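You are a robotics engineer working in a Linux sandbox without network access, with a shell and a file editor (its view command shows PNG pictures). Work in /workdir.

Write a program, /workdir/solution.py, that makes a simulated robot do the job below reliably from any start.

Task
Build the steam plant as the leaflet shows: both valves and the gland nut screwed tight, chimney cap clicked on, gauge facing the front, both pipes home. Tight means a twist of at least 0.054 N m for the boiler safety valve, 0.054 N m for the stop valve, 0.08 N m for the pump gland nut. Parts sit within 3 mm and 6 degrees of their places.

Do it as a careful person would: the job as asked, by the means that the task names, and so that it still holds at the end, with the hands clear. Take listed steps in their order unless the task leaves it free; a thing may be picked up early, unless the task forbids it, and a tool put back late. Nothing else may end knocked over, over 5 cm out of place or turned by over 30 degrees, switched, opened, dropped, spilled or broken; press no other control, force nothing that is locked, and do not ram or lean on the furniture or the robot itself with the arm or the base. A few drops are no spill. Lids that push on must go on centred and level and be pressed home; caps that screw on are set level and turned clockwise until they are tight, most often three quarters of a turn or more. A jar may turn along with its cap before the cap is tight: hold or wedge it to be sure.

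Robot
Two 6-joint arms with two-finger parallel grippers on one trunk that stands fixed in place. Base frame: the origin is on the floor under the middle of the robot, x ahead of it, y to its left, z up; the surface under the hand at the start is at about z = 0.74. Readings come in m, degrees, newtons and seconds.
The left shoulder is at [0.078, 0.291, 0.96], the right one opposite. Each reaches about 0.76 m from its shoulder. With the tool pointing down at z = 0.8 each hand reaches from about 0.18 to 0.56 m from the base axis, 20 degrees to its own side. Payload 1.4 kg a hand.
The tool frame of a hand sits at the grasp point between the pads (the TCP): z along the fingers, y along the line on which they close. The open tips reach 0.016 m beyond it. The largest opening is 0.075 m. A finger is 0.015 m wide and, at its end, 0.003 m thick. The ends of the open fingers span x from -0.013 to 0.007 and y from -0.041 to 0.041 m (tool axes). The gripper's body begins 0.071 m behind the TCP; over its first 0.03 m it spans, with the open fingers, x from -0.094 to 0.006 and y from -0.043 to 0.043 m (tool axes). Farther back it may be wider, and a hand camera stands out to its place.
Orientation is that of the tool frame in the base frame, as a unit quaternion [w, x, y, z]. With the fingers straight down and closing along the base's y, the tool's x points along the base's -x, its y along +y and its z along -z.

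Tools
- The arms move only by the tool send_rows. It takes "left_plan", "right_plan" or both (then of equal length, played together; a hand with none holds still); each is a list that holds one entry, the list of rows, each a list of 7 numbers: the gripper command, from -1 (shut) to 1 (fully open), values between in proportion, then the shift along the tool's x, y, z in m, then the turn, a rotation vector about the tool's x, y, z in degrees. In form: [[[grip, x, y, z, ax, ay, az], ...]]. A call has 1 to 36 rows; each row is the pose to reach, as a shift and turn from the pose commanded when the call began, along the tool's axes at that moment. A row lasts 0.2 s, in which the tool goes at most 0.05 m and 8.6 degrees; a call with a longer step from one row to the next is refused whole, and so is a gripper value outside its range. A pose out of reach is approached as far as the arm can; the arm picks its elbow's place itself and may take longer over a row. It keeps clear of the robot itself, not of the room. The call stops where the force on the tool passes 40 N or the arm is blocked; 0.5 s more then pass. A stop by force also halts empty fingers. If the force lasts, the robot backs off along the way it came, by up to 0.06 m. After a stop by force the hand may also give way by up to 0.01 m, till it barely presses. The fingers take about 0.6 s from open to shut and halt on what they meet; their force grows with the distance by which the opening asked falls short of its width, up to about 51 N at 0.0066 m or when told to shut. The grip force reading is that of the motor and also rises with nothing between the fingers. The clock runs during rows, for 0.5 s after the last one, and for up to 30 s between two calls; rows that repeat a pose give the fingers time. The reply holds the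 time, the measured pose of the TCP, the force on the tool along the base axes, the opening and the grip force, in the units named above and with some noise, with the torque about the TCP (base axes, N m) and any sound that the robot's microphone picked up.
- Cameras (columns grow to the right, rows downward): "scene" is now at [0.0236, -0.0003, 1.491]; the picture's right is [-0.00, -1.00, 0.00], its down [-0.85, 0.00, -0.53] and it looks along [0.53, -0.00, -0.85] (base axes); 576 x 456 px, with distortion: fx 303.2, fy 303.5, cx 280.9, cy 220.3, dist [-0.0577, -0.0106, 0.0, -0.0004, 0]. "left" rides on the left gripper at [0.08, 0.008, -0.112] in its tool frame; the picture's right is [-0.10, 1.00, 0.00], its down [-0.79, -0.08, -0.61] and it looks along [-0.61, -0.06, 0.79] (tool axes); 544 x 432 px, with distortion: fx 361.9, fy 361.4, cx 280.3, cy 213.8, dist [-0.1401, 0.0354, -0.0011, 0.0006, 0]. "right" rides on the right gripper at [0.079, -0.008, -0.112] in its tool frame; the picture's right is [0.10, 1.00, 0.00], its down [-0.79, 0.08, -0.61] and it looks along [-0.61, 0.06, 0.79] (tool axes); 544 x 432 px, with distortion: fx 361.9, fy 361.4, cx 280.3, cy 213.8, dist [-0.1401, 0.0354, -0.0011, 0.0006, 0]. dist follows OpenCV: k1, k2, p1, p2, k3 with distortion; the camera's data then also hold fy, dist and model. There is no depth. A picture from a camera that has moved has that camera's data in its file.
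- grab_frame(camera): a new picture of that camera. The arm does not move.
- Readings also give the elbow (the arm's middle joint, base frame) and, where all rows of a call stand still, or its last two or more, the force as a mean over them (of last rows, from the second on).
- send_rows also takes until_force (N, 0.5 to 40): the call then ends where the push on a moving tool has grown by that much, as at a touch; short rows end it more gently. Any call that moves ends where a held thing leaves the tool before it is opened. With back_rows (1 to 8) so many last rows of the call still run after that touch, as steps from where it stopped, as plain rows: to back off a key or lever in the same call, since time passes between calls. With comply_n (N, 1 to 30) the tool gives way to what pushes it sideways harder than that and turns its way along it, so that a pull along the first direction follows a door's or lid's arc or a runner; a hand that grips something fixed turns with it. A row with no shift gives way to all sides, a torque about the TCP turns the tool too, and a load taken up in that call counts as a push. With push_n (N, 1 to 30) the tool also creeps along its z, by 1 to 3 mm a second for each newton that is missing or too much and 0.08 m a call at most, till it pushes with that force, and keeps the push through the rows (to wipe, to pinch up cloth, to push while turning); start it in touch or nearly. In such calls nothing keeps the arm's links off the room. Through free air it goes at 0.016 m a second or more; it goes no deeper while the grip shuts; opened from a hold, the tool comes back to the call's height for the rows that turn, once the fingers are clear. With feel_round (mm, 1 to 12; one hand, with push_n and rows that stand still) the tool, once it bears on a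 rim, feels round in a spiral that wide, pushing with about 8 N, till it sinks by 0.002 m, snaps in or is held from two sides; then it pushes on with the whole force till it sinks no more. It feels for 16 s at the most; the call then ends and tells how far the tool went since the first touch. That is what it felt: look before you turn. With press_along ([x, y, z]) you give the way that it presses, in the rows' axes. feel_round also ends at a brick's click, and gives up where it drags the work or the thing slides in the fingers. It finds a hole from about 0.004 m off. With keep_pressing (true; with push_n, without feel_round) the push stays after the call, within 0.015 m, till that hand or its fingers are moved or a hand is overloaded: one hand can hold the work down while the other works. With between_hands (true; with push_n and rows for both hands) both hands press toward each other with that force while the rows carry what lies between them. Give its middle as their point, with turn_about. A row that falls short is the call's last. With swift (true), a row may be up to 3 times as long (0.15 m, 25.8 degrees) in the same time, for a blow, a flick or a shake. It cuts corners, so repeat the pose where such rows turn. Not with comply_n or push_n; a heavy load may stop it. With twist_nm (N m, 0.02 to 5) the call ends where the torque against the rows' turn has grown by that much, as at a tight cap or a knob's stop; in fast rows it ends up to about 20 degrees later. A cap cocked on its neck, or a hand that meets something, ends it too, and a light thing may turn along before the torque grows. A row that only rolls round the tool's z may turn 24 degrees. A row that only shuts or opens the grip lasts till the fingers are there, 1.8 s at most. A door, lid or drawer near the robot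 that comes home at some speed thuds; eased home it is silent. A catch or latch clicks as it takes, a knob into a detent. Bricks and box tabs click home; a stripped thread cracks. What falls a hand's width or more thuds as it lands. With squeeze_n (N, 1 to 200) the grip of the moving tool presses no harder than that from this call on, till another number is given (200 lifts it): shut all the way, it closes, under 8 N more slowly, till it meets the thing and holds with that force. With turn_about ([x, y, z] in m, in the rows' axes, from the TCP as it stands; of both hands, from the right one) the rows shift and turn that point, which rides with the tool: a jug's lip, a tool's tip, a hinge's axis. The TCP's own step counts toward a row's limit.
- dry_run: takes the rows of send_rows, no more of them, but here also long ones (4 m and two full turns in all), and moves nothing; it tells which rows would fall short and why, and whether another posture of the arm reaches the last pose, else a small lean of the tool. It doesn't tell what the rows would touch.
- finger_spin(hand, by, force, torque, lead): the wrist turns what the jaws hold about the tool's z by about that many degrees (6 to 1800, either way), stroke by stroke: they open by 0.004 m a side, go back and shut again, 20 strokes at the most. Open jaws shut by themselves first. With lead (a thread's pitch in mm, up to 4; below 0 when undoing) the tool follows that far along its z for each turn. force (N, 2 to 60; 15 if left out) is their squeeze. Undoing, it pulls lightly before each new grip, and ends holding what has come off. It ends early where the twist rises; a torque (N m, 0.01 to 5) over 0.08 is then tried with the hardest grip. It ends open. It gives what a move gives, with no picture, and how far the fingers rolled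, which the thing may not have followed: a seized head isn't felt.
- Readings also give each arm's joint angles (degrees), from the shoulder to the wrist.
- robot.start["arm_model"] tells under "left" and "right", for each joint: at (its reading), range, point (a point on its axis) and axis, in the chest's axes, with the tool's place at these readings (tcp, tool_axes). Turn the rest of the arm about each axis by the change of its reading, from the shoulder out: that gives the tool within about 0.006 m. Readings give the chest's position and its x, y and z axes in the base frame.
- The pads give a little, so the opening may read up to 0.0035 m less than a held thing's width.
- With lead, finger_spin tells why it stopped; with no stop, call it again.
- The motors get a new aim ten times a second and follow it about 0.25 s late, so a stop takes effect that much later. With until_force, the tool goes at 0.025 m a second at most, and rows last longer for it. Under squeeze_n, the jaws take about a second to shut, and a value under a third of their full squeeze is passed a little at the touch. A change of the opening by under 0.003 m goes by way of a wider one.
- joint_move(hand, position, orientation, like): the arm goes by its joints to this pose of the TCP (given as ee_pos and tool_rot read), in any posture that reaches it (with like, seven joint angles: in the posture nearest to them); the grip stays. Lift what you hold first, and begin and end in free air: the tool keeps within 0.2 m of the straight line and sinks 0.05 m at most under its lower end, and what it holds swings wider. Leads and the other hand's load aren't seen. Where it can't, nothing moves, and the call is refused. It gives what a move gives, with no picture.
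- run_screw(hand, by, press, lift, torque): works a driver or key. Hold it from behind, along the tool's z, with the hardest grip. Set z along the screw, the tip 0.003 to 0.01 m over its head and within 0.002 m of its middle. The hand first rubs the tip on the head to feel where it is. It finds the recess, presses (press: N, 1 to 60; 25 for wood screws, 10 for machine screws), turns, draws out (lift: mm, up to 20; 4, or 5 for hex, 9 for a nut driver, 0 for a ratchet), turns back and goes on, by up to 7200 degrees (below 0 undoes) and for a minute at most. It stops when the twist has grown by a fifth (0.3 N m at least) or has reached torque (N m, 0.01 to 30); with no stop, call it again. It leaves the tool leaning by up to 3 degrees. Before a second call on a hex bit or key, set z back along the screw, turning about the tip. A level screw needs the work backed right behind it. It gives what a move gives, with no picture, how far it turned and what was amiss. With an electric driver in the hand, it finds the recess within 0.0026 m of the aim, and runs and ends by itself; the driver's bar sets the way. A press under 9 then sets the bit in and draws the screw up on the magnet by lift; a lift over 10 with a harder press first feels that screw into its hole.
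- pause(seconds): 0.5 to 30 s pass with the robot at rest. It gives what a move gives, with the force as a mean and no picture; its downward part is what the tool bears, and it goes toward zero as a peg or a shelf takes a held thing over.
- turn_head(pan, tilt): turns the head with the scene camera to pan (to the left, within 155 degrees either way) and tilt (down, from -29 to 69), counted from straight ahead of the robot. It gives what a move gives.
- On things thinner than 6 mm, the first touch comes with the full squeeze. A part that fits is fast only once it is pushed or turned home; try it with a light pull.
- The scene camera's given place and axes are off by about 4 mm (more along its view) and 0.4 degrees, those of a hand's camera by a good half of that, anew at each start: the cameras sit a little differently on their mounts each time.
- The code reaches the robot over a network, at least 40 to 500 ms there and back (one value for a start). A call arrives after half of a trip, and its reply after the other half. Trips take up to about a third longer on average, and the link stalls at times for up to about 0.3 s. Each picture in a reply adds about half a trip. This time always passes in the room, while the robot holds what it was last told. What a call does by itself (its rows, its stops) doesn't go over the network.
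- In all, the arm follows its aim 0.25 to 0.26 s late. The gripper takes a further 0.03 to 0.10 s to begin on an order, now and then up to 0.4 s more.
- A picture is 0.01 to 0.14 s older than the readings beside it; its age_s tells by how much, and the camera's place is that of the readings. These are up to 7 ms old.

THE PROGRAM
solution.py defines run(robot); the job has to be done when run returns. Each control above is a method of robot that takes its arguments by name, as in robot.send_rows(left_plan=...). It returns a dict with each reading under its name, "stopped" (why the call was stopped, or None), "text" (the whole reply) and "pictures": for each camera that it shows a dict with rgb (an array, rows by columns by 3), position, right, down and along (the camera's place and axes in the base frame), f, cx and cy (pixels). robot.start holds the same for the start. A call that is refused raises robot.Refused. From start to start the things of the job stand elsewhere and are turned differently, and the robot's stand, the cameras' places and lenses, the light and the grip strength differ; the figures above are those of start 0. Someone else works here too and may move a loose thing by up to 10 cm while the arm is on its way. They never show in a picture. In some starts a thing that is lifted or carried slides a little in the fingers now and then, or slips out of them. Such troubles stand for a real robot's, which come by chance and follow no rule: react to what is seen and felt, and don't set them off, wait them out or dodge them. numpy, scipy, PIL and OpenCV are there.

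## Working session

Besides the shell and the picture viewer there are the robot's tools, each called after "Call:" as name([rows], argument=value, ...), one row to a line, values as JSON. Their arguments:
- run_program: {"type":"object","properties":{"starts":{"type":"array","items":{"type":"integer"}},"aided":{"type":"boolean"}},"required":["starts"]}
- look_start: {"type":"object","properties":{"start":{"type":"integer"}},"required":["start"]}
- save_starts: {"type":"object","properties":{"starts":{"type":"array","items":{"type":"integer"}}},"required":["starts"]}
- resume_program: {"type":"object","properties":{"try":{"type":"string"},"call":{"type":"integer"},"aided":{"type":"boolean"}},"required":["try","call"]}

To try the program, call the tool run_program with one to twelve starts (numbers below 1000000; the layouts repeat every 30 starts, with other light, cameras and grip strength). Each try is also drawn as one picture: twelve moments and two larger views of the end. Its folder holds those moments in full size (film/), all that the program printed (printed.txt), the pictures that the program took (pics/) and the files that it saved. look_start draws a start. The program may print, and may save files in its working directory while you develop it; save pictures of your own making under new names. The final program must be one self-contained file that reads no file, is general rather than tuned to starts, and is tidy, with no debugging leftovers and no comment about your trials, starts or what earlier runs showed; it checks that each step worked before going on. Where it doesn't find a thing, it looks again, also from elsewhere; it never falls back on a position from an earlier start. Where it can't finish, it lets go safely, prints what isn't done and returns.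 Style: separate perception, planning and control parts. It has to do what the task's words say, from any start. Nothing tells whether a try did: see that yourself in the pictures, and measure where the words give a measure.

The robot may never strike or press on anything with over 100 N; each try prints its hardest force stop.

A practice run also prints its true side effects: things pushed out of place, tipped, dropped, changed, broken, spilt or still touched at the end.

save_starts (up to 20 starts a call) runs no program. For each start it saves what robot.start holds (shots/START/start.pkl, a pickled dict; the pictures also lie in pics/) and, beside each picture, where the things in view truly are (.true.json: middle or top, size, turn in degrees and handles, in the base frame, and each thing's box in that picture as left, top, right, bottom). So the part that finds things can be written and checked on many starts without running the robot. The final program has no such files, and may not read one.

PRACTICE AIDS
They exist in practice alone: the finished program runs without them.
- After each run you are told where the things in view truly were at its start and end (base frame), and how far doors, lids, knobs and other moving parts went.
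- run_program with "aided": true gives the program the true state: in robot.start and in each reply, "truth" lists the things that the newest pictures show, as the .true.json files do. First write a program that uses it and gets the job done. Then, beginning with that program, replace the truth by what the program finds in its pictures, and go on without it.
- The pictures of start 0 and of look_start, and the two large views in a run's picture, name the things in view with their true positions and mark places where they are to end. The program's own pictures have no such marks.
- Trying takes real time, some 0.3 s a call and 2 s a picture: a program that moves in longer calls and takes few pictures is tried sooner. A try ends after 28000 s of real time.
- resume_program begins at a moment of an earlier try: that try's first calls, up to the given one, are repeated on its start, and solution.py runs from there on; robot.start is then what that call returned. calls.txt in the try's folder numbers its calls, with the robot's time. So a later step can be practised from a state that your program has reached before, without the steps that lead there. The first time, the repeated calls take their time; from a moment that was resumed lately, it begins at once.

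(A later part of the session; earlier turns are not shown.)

Call:
run_program(starts=[9,39], aided=true)

```text
start 9: the program ran to its end; ended at 455 s after 242 calls; force stops 0; side effects: none; picture: runs/019_start9/film.png
truly, at the start (base frame, m): gas burner middle [0.373, -0.049, 0.758], turned -176.0 degrees; firebox middle [0.291, 0.359, 0.775], turned -121.0 degrees; upright boiler middle [0.482, 0.337, 0.799], turned 88.0 degrees; tall chimney middle [0.54, 0.27, 0.786], turned -95.0 degrees; small boiler gauge middle [0.335, 0.135, 0.779], turned -90.0 degrees; feed pump middle [0.379, -0.414, 0.776], turned -129.0 degrees; pump ram middle [0.291, -0.006, 0.755], turned -52.0 degrees; copper feed tank middle [0.419, -0.211, 0.78], turned 3.0 degrees; water strainer middle [0.408, -0.339, 0.762], turned 23.0 degrees; feed tank lid middle [0.266, -0.226, 0.758], turned 49.0 degrees; wide copper pipe middle [0.335, 0.055, 0.782], turned -90.0 degrees; narrow copper pipe middle [0.335, -0.04, 0.776], turned -90.0 degrees; boiler safety valve middle [0.405, 0.27, 0.767], turned -90.0 degrees; stop valve middle [0.482, 0.251, 0.763], turned 37.0 degrees; copper chimney cap middle [0.335, 0.2, 0.757], turned -90.0 degrees; pump gland nut middle [0.346, -0.121, 0.757], turned 129.0 degrees
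truly, at the end (base frame, m): firebox middle [0.471, 0.165, 0.783], turned -90.0 degrees; upright boiler middle [0.472, 0.168, 0.852], turned -72.0 degrees; tall chimney middle [0.54, 0.27, 0.786], turned -95.0 degrees; small boiler gauge middle [0.335, 0.135, 0.779], turned -90.0 degrees; feed pump middle [0.379, -0.414, 0.776], turned -129.0 degrees; pump ram middle [0.29, -0.005, 0.754], turned -54.0 degrees; feed tank lid middle [0.265, -0.226, 0.758], turned 49.0 degrees; wide copper pipe middle [0.335, 0.055, 0.782], turned -90.0 degrees; narrow copper pipe middle [0.335, -0.04, 0.776], turned -90.0 degrees; boiler safety valve middle [0.463, 0.194, 0.909], turned -105.0 degrees; stop valve middle [0.529, 0.31, 0.763], turned 54.0 degrees; copper chimney cap middle [0.335, 0.2, 0.757], turned -90.0 degrees; plant bedplate middle [0.47, 0.07, 0.756], turned -90.0 degrees; steam plant board middle [0.435, 0.07, 0.757], turned -90.0 degrees; leaflet middle [0.747, 0.111, 0.873], turned -92.0 degrees
 last):
  File "/workdir/dev/harness.py", line 81, in run
    try: f(robot)
         ~^^^^^^^
  File "solution.py", line 21, in run
    T.pick(); T.bring()
    ~~~~~~^^
  File "/workdir/dev/S.py", line 2353, in pick
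    self.watcher.sight(hand, body, [first])
    ~~~~~~~~~~~~~~~~~~^^^^^^^^^^^^^^^^^^^^^
  File "/workdir/dev/harness.py", line 66, in sight
    try: return _sight(self,hand,body,*a,**k)
                ~~~~~~^^^^^^^^^^^^^^^^^^^^^^^
  File "/workdir/dev/S.py", line 2272, in sight
    raise Trouble(f"the {body.name} is not where it was")
S.Trouble: the stop valve is not where it was

calls 242 pics 74 sim 454s real 843s waiting 818s cpu 26s

start 39: the program ran to its end; ended at 165 s after 109 calls; force stops 0; side effects: sp strainer is still touched; picture: runs/019_start39/film.png
truly, at the start (base frame, m): gas burner middle [0.373, -0.049, 0.758], turned -176.0 degrees; firebox middle [0.291, 0.359, 0.775], turned -121.0 degrees; upright boiler middle [0.482, 0.337, 0.799], turned 88.0 degrees; tall chimney middle [0.54, 0.27, 0.786], turned -95.0 degrees; small boiler gauge middle [0.335, 0.135, 0.779], turned -90.0 degrees; feed pump middle [0.379, -0.414, 0.776], turned -129.0 degrees; pump ram middle [0.291, -0.006, 0.755], turned -52.0 degrees; copper feed tank middle [0.419, -0.211, 0.78], turned 3.0 degrees; water strainer middle [0.408, -0.339, 0.762], turned 23.0 degrees; feed tank lid middle [0.266, -0.226, 0.758], turned 49.0 degrees; wide copper pipe middle [0.335, 0.055, 0.782], turned -90.0 degrees; narrow copper pipe middle [0.335, -0.04, 0.776], turned -90.0 degrees; boiler safety valve middle [0.405, 0.27, 0.767], turned -90.0 degrees; stop valve middle [0.482, 0.251, 0.763], turned 37.0 degrees; copper chimney cap middle [0.335, 0.2, 0.757], turned -90.0 degrees; pump gland nut middle [0.346, -0.121, 0.757], turned 129.0 degrees
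truly, at the end (base frame, m): gas burner middle [0.373, -0.049, 0.758], turned -176.0 degrees; firebox middle [0.291, 0.359, 0.775], turned -121.0 degrees; upright boiler middle [0.482, 0.337, 0.799], turned 88.0 degrees; tall chimney middle [0.54, 0.27, 0.786], turned -95.0 degrees; small boiler gauge middle [0.335, 0.135, 0.779], turned -90.0 degrees; feed pump middle [0.47, 0.059, 0.793], turned -90.0 degrees; pump ram middle [0.291, -0.006, 0.755], turned -53.0 degrees; copper feed tank middle [0.47, -0.02, 0.788], turned -90.0 degrees; water strainer middle [0.406, -0.338, 0.788], turned 23.0 degrees; feed tank lid middle [0.266, -0.226, 0.758], turned 49.0 degrees; wide copper pipe middle [0.335, 0.055, 0.782], turned -90.0 degrees; narrow copper pipe middle [0.335, -0.04, 0.776], turned -90.0 degrees; boiler safety valve middle [0.405, 0.27, 0.767], turned -90.0 degrees; stop valve middle [0.482, 0.251, 0.763], turned 37.0 degrees; copper chimney cap middle [0.335, 0.2, 0.757], turned -90.0 degrees; pump gland nut middle [0.346, -0.121, 0.757], turned 129.0 degrees
Traceback (most recent call last):
  File "/workdir/dev/harness.py", line 81, in run
    try: f(robot)
         ~^^^^^^^
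  File "solution.py", line 21, in run
    T.pick(); T.bring()
              ~~~~~~~^^
  File "/workdir/dev/S.py", line 2397, in bring
    self.pilot.go(hand, path[0])
    ~~~~~~~~~~~~~^^^^^^^^^^^^^^^
  File "/workdir/dev/S.py", line 2217, in go
    raise Trouble(f"no clear path for the {hand.side} arm")
S.Trouble: no clear path for the right arm

calls 109 pics 37 sim 165s real 161s waiting 143s cpu 19s
```

```bash
cd /workdir; grep -v "^\[[0-9]*\] [0-9]* [lr] gap" runs/019_start9/log.txt | cut -c1-230 | sed -e 's/in hand.*base/base/' -e 's/ [lr]\[[^]]*\]//g' | head -70
```

```text
[38] === LEG firebox left final pick 0@130 put 0@-1 width 56 
[40] sight firebox q 0.75 moved [-0.3 0.3 0.6]
[42] sight firebox q 0.67 moved [-0.2 -0.2 0.2]
[52] measure firebox q 0.76 base [0. 0. 0. 0. 0. 0.] l gap 56.3 F[-6. 2. -3.] off[2.3 -0.4 15.1] rot[0.1 -0.1 0.4]
[58] measure firebox q 0.71 base [0. 0. 0. 0. 0. 0.] l gap 56.3 F[4. -0. -3.] off[0.1 0.2 0.1] rot[0.4 0.2 -0.1]
[61] measure firebox q 0.72 base [0. 0. 0. 0. 0. 0.] l gap 56.3 F[0. 0. 2.] off[-0.1 -0.2 -0.1] rot[0. 0.2 -0.1]
[61] TRUE [0.47, 0.165, 0.783] yaw -90.0 tilt 0 z [0.757, 0.809] 
[66] RELEASED TRUE [0.47, 0.165, 0.783] yaw -90.0 tilt 0 z [0.757, 0.809]
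[66] === LEG boiler left final pick 0@150 put 0@-1 width 56 
[68] sight boiler q 0.68 moved [0.2 0.3 -0.]
[70] sight boiler q 0.63 moved [0.1 -0. -0.3]
[82] measure boiler q 0.68 base [-0. 0.2 -0.2 -0.1 0.1 -0.1] l gap 54.1 F[-2. 0. -5.] off[2. -1. 17.2] rot[-0.4 -0.5 0.1]
[88] measure boiler q 0.68 base [0.1 -0. -0.1 -0. -0.4 0.] l gap 54.1 F[1. -1. -3.] off[0.7 0.3 0.9] rot[0.9 0.2 -0.2]
[91] measure boiler q 0.67 base [-0.2 0. 0. 0.2 0.1 -0.3] l gap 54.1 F[2. -0. 1.] off[0.5 0.3 0.6] rot[0.2 0. 0.]
[91] TRUE [0.469, 0.156, 0.852] yaw -91.0 tilt 0 z [0.802, 0.902] 
[96] RELEASED TRUE [0.469, 0.156, 0.852] yaw -91.0 tilt 0 z [0.802, 0.902]
[96] === LEG safety valve left final pick 8@1 put 10@-31 width 16 
[98] sight safety valve q 0.69 moved [-0.9 0.9 0.4]
[100] sight safety valve q 0.73 moved [-0.1 -0.1 -0.]
[110] measure safety valve q 0.78 base [0. 0. 0.1 -0. -0. -0.1] l gap 14.5 F[-3. 1. -1.] off[1.6 -1.9 12.6] rot[-3.5 -2.9 0.2]
[116] measure safety valve q 0.76 base [-0.3 -0.1 0.1 -0.2 0.3 0.] l gap 14.5 F[-1. 0. 0.] off[0.1 -0.4 3.6] rot[-0.4 -0.2 0.]
[116] TRUE [0.47, 0.184, 0.912] yaw -126.0 tilt 1 z [0.896, 0.927] 
[119] measure safety valve q 0.77 base [-0. -0. 0.1 -0. 0.1 -0.1] l gap 14.5 F[0. 2. 1.] off[0.2 -0.4 3.7] rot[-0.4 -0.5 0.2]
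[119] TRUE [0.47, 0.184, 0.912] yaw -126.0 tilt 1 z [0.896, 0.928] 
[120] range [75. -55.] 
[121] STROKE 0 total 55 torque [0.01 0.06 0.02] 
[127] measure safety valve q 0.73 base [0.2 -0.1 0. -0. -0.2 -0.1] l gap 15.1 F[-1. -0. -0.] off[0.4 0.2 3.2] rot[0.3 1.6 75.4]
[127] TRUE [0.47, 0.185, 0.911] yaw 178.0 tilt 0 z [0.896, 0.927] TRUE [0.469, 0.157, 0.852] yaw -91.0 tilt 0 z [0.802, 0.902] 
[128] STROKE 1 total 185 torque [-0.03 -0.01 0.01] 
[134] measure safety valve q 0.75 base [0.1 -0.1 0.1 -0. -0.2 0.3] l gap 15.1 F[-1. -0. -1.] off[0.2 -0.1 2.8] rot[-0.5 3.1 75.]
[134] TRUE [0.47, 0.185, 0.911] yaw 49.0 tilt 0 z [0.896, 0.927] TRUE [0.469, 0.157, 0.852] yaw -90.0 tilt 0 z [0.802, 0.902] 
[135] STROKE 2 total 315 torque [-0.02 0.01 -0.02] 
[142] measure safety valve q 0.73 base [-0. -0.2 0.1 -0.1 0. 0.1] l gap 15.3 F[-0. -0. 0.] off[-0.4 -0.3 2.4] rot[0.6 5.2 74.9]
[142] TRUE [0.47, 0.185, 0.911] yaw -78.0 tilt 0 z [0.895, 0.926] TRUE [0.469, 0.157, 0.852] yaw -90.0 tilt 0 z [0.802, 0.902] 
[143] STROKE 3 total 445 torque [0.04 -0.06 0.04] 
[150] measure safety valve q 0.68 base [0. -0.2 0. -0.1 -0. 0.] l gap 15.1 F[-0. 0. -0.] off[0.4 0.4 2.3] rot[0.9 0.4 75.]
[150] TRUE [0.47, 0.185, 0.91] yaw 152.0 tilt 0 z [0.895, 0.926] TRUE [0.469, 0.157, 0.852] yaw -90.0 tilt 0 z [0.802, 0.902] 
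[151] STROKE 4 total 575 torque [0. -0.02 0.01] 
[158] measure safety valve q 0.72 base [0. -0.1 0.1 -0. 0. -0.] l gap 15.1 F[0. 0. -0.] off[0.2 0.4 2.1] rot[1. -0.1 75.]
[158] TRUE [0.47, 0.185, 0.91] yaw 21.0 tilt 0 z [0.894, 0.925] TRUE [0.469, 0.157, 0.852] yaw -90.0 tilt 0 z [0.802, 0.902] 
[159] STROKE 5 total 705 torque [0.03 -0.16 0.07] 
[165] measure safety valve q 0.71 base [0. 0. 0.1 0.1 -0. 0.] l gap 15.5 F[0. -0. 0.] off[0.5 0.2 1.7] rot[-0. -0.2 75.3]
[165] TRUE [0.47, 0.185, 0.91] yaw -108.0 tilt 0 z [0.894, 0.925] TRUE [0.469, 0.157, 0.852] yaw -90.0 tilt 0 z [0.802, 0.902] 
[166] STROKE 6 total 835 torque [0. -0.02 -0.04] 
[173] measure safety valve q 0.69 base [-0. -0.1 0.1 0. 0.1 -0.] l gap 15.3 F[1. -0. 1.] off[0.7 -0. 1.3] rot[-0.5 -0.2 75.5]
[173] TRUE [0.47, 0.185, 0.909] yaw 124.0 tilt 0 z [0.894, 0.925] TRUE [0.469, 0.157, 0.852] yaw -90.0 tilt 0 z [0.802, 0.902] 
[174] STROKE 7 total 965 torque [0. -0.11 0.] 
[180] measure safety valve q 0.70 base [-0. -0.1 0. -0. 0. 0.1] l gap 15.3 F[1. -0. 0.] off[0.5 0.1 1.] rot[0. -0.2 75.2]
[180] TRUE [0.47, 0.185, 0.909] yaw -6.0 tilt 0 z [0.893, 0.924] TRUE [0.469, 0.157, 0.852] yaw -90.0 tilt 0 z [0.802, 0.902] 
[181] STROKE 8 total 1095 torque [0. -0.11 0.11] 
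[187] measure safety valve q 0.71 base [0.1 -0. -0. -0. -0.1 -0.4] l gap 15.5 F[-0. -0. 0.] off[0.5 0. 0.7] rot[-0.3 -0.4 76.]
[187] TRUE [0.47, 0.185, 0.909] yaw -119.0 tilt 0 z [0.893, 0.924] TRUE [0.469, 0.157, 0.852] yaw -91.0 tilt 0 z [0.802, 0.902] 
[188] STROKE 9 total 1225 torque [0.01 0.01 0.06] 
[195] measure safety valve q 0.67 base [0.1 -0. -0. -0.1 -0.1 -0.2] l gap 15.8 F[0. -0. -0.] off[0.2 -0. 1.] rot[0.1 -0.6 75.9]
[195] TRUE [0.47, 0.185, 0.909] yaw -119.0 tilt 0 z [0.893, 0.924] TRUE [0.469, 0.156, 0.852] yaw -91.0 tilt 0 z [0.802, 0.902] 
[196] STROKE 10 total 1355 torque [0.03 -0.07 0.] 
[203] measure safety valve q 0.71 base [-0. 0.1 0. 0. 0.1 0.] l gap 15.5 F[0. -0. 1.] off[0.6 -0.1 0.9] rot[-0.5 -0.6 75.2]
[203] TRUE [0.47, 0.185, 0.909] yaw -119.0 tilt 0 z [0.893, 0.924] TRUE [0.469, 0.156, 0.852] yaw -91.0 tilt 0 z [0.802, 0.902] 
[204] STROKE 11 total 1485 torque [-0.03 -0.04 0.06] 
[211] measure safety valve q 0.67 base [-0.1 0. 0. 0. 0.1 0.] l gap 15.5 F[0. -0. 0.] off[0.4 0. 0.7] rot[-0.3 -0.3 75.5]
[211] TRUE [0.47, 0.185, 0.909] yaw -124.0 tilt 0 z [0.893, 0.924] TRUE [0.469, 0.157, 0.852] yaw -91.0 tilt 0 z [0.802, 0.902] 
[212] STROKE 12 total 1615 torque [-0.06 0.06 0.08] 
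[222] measure safety valve q 0.59 base [-0.1 0.9 1.5 1.3 -2.1 2.6] l gap 15.1 F[-2. -0. 1.] off[-4.7 -1.8 0.2] rot[1.3 8.6 70.1]
[222] TRUE [0.467, 0.19, 0.909] yaw -122.0 tilt 4 z [0.893, 0.925] TRUE [0.469, 0.159, 0.854] yaw -89.0 tilt 3 z [0.801, 0.907] 
[223] STROKE 13 total 1745 torque [0. 0.02 0.11] 
[233] measure safety valve q 0.64 base [-0.9 -0. 0.1 0. -0.3 0.8] l gap 15.1 F[-2. 3. 1.] off[-2.4 5.9 0.1] rot[1.6 4. 74.2] UNREGISTERED
[233] TRUE [0.465, 0.196, 0.909] yaw -106.0 tilt 1 z [0.893, 0.925] TRUE [0.472, 0.168, 0.853] yaw -72.0 tilt 1 z [0.801, 0.904] 
[238] RELEASED TRUE [0.463, 0.194, 0.909] yaw -105.0 tilt 0 z [0.893, 0.924] UNREGISTERED
[238] === LEG stop valve left final pick 11@1 put 11@-11 width 16 
[240] sight stop valve q 0.92 moved [-0.4 0.5 0.6]
```

```bash
cd /workdir; awk -F'[][]' '$2>=173 && $2<=224' runs/019_start9/log.txt | grep -v "TRUE\|measure" | cut -c1-130; grep -n "TEXT" runs/019_start9/log.txt | cut -c1-200| head
```

```text
[174] 28 l gap 15.3 F[-2. -0. -1.] off[0.6 1.1 0.6] rot[0.1 0.1 -54.8] 
[174] STROKE 7 total 965 torque [0. -0.11 0.] 
[175] 2 l gap 15.3 F[-0. -1. -1.] off[1.1 1.2 0.8] rot[0.1 0. -54.8] 
[176] 1 l gap 27.4 F[0. 0. 0.] tcp-part[-0.1 3.1 -2.2] 
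[177] 25 l gap 27.4 F[2. -0. 1.] off[0.5 0.8 0.1] rot[0.2 0.1 75.2] 
[178] 1 l gap 15.3 F[1. -0. 0.] off[0.9 0.7 -0.8] rot[0.1 -0. 75.3] 
[181] 28 l gap 15.3 F[-4. 1. 0.] off[1.4 1.1 0.2] rot[0.2 -0.5 -54.6] 
[181] STROKE 8 total 1095 torque [0. -0.11 0.11] 
[182] 2 l gap 15.3 F[-2. -1. -0.] off[1.7 1.8 0.8] rot[0.3 -0.5 -54.5] 
[183] 1 l gap 27.4 F[0. -0. -0.] tcp-part[-0.5 1.2 -4.] 
[184] 25 l gap 27.4 F[-5. 2. -2.] off[0.1 -0.2 -0.3] rot[0. 0.2 74.8] 
[185] 1 l gap 15.5 F[-0. -0. 0.] off[1. 0.4 -0.1] rot[0.1 0.1 75.3] 
[188] 28 l gap 15.5 F[-2. 0. -0.] off[0.5 2.3 -0.1] rot[0.5 -0.1 -54.2] 
[188] STROKE 9 total 1225 torque [0.01 0.01 0.06] 
[189] 2 l gap 15.5 F[1. -0. 0.] off[0.9 2.8 -0.] rot[0.5 -0. -54.1] 
[190] 1 l gap 27.5 F[0. -0. 0.] tcp-part[-0.1 1.3 -4.5] 
[191] 25 l gap 27.5 F[2. -1. 1.] off[1.4 -1. -1.] rot[-0.2 0.1 74.8] 
[192] 2 l gap 27.5 F[0. 0. -0.] off[-0.2 0.2 -1.1] rot[0.3 0.1 75.1] 
[193] 1 l gap 15.8 F[0. -0. -0.] off[0.3 0.8 -1.6] rot[0.3 -0. 75.5] 
[196] 28 l gap 15.1 F[-2. 1. 1.] off[-0.4 4.9 1.2] rot[0.9 0.4 -54.2] 
[196] STROKE 10 total 1355 torque [0.03 -0.07 0.] 
[197] 2 l gap 15.1 F[-1. -0. 0.] off[-0.1 5.2 1.3] rot[1. 0.3 -54.2] 
[198] 1 l gap 27.2 F[1. -0. 0.] tcp-part[-0.3 1.7 -7.] 
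[199] 25 l gap 27.2 F[-2. 0. -0.] off[-1.4 -1. 1.2] rot[0.1 0.2 74.7] 
[200] 2 l gap 27.2 F[-2. 0. -0.] off[-0.7 -0.6 1.] rot[0.1 0.2 74.8] 
[201] 1 l gap 15.5 F[0. -0. 1.] off[1.3 0.6 1.4] rot[-0. -0.2 75.2] 
[204] 28 l gap 15.3 F[-0. -0. 2.] off[0.2 1.2 1.3] rot[0. -0.1 -54.] 
[204] STROKE 11 total 1485 torque [-0.03 -0.04 0.06] 
[205] 2 l gap 15.3 F[0. 0. -0.] off[0.1 1.3 1.4] rot[0. -0.1 -53.9] 
[206] 1 l gap 27.4 F[0. -0. 0.] tcp-part[-0.1 1.6 -6.3] 
[207] 25 l gap 27.4 F[-0. -1. -0.] off[1.9 -0.3 0.8] rot[-0.1 -0.2 75.1] 
[208] 2 l gap 27.4 F[2. -1. 0.] off[0.6 0.4 0.] rot[0.2 -0.1 75.] 
[209] 1 l gap 15.5 F[0. -0. 0.] off[0.2 -0.3 -0.9] rot[0.1 0.2 75.2] 
[212] 28 l gap 15.5 F[-1. 2. 0.] off[-1. 4.6 0.4] rot[0.4 0.5 -53.9] 
[212] STROKE 12 total 1615 torque [-0.06 0.06 0.08] 
[213] 2 l gap 15.5 F[-0. 0. 0.] off[-0.5 6. 0.7] rot[0.5 0.4 -53.6] 
[214] 1 l gap 27.5 F[1. 0. 0.] tcp-part[-0.4 0.1 -8.1] 
[215] 25 l gap 27.5 F[-4. 2. -1.] off[-10.4 2.4 -0.9] rot[2.7 1.5 69.9] 
[216] 2 l gap 27.5 F[1. -1. 3.] off[-10.5 2.7 -0.6] rot[2.5 1.5 70.2] 
[217] 2 l gap 27.4 F[-1. 0. 1.] off[-10.9 3.2 -0.4] rot[2.3 1.4 70.7] 
[218] 2 l gap 27.4 F[-0. 0. 3.] off[-11. 3.5 -0.3] rot[2.3 1.3 71.2] 
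[219] 2 l gap 27.4 F[-2. -0. 2.] off[-10.9 3.7 -0.1] rot[2.4 1.4 71.8] 
[220] 1 l gap 15.1 F[-2. -0. 1.] off[-8.8 1.6 -0.1] rot[1.6 1.5 72.5] 
[223] 28 l gap 15.1 F[-6. 0. -1.] off[-0.8 3.2 -1.2] rot[-0.4 0.7 -49.1] 
[223] STROKE 13 total 1745 torque [0. 0.02 0.11] 
[224] 2 l gap 15.0 F[1. -1. 0.] off[-1.1 3. -1.] rot[-0.4 0.7 -49.1] 
```

```bash
cd /workdir; grep -v "^\[[0-9]*\] [0-9]* [lr] gap" runs/019_start39/log.txt | cut -c1-230 | sed -e 's/in hand.*base/base/' -e 's/ [lr]\[[^]]*\]//g' | head -24; ls runs/019_start*/m
```

```text
[38] === LEG tank right final pick 0@173 put 0@55 width 50 
[40] sight tank q 0.81 moved [-0.1 0.1 0.1]
[42] sight tank q 0.81 moved [0.1 0.1 -0.2]
[52] measure tank q 0.79 base [0. 0. 0. 0. 0. 0.] r gap 49.3 F[-3. -1. -2.] off[0.6 -2.5 14.7] rot[-0.4 0.3 -0.3]
[58] measure tank q 0.75 base [0. 0. 0. 0. 0. 0.] r gap 49.3 F[2. 2. -2.] off[-0.6 0.2 1.2] rot[-0.3 0. -0.]
[61] measure tank q 0.77 base [0. 0. 0. 0. 0. 0.] r gap 49.3 F[-0. -0. 4.] off[-0.5 0.5 -0.1] rot[-0.1 -0. -0.3]
[61] TRUE [0.47, -0.02, 0.788] yaw -90.0 tilt 0 z [0.757, 0.819] 
[66] RELEASED TRUE [0.47, -0.02, 0.788] yaw -90.0 tilt 0 z [0.757, 0.819]
[66] === LEG pump right final pick 31@-40 put 30@-0 width 53 
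[68] sight pump q 0.83 moved [0.2 -0.4 -0.2]
[70] sight pump q 0.77 moved [-0.2 -0.3 0.3] UNREGISTERED
[83] measure pump q 0.75 base [0. 0. 0. 0. 0. 0.] r gap 53.0 F[5. 4. -3.] off[0.1 -1.4 15.8] rot[-0.1 -0.5 0.7]
[89] measure pump q 0.73 base [0. 0. 0. 0. 0. 0.] r gap 53.0 F[-2. -2. -0.] off[0.4 0.1 0.5] rot[-0.1 0.3 0.2]
[92] measure pump q 0.73 base [0. 0. 0. 0. 0. 0.] r gap 53.0 F[-5. -3. 3.] off[0.4 -0.5 0.3] rot[-0. 0.1 -0.]
[92] TRUE [0.47, 0.059, 0.794] yaw -90.0 tilt 0 z [0.757, 0.83] 
[97] RELEASED TRUE [0.47, 0.059, 0.793] yaw -90.0 tilt 0 z [0.757, 0.83]
[97] === LEG strainer right final pick 11@-5 put 10@45 width 18 
[99] sight strainer q 0.59 moved [1.6 0.6 -0.4]
[101] sight strainer q 0.72 moved [0.3 0.1 -0.4]
[109] Traceback (most recent call last):
 File "/workdir/dev/harness.py", line 81, in run
 try: f(robot)
 ~^^^^^^^
 File "solution.py", line 21, in run
runs/019_start39/m:
66_tank.jpg
97_pump.jpg
last.jpg

runs/019_start9/m:
238_safety valve.jpg
66_firebox.jpg
96_boiler.jpg
last.jpg
```

```bash
cd /workdir
cat dev/crops.py | head -30; python3 - <<'EOF'
import cv2,glob,numpy as np
fs=sorted(glob.glob('/workdir/runs/019_start39/pics/*right.png')); print(fs[-8:])
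a=cv2.imread('/workdir/runs/019_start39/m/last.jpg'); b=cv2.imread('/workdir/runs/019_start39/m/66_tank.jpg')
cv2.imwrite('/tmp/a.jpg',cv2.resize(np.hstack([a[:260,:520],b[:260,260:520]]),None,fx=1.6,fy=1.6))
EOF
```

```text
import cv2,numpy as np,pickle,sys
def load(runs):
    out=[]
    for r in runs:
        for i,e in enumerate(pickle.load(open(f'/workdir/runs/{r}/log.pkl','rb'))['log']): e['run']=r; e['i']=i; out.append(e)
    return out
def proj(p,X):
    R=np.array([p['right'],p['down'],p['along']]); c=(np.array(X)-p['position'])@R.T
    x=c[...,:2]/c[...,2:]; r2=(x**2).sum(-1,keepdims=True); x=x*(1+p['dist'][0]*r2+p['dist'][1]*r2**2)
    return x*[p['f'],p['fy']]+[p['cx'],p['cy']],c[...,2]
def sheet(ims,n):
    ims=list(ims)
    while len(ims)%n: ims.append(ims[0]*0)
    return np.vstack([np.hstack(ims[i:i+n]) for i in range(0,len(ims),n)])
def crop(e,name,half,size):
    uv,z=proj(e['pic'],e['truth'][name]['centre']); h=half*e['pic']['f']/z; s=size/2/h
    M=np.array([[-s,0,size/2+s*uv[0]],[0,-s,size/2+s*uv[1]]])
    im=cv2.warpAffine(e['pic']['rgb'][...,::-1],M,(size,size),flags=cv2.INTER_CUBIC)
    cv2.putText(im,f"{e['run'][-2:]}:{e['i']}",(3,14),0,0.45,(255,0,0),1); return im
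['/workdir/runs/019_start39/pics/083_right.png', '/workdir/runs/019_start39/pics/085_right.png', '/workdir/runs/019_start39/pics/100_right.png', '/workdir/runs/019_start39/pics/107_right.png', '/workdir/runs/019_start39/pics/111_right.png', '/workdir/runs/019_start39/pics/117_right.png', '/workdir/runs/019_start39/pics/120_right.png', '/workdir/runs/019_start39/pics/122_right.png']
```

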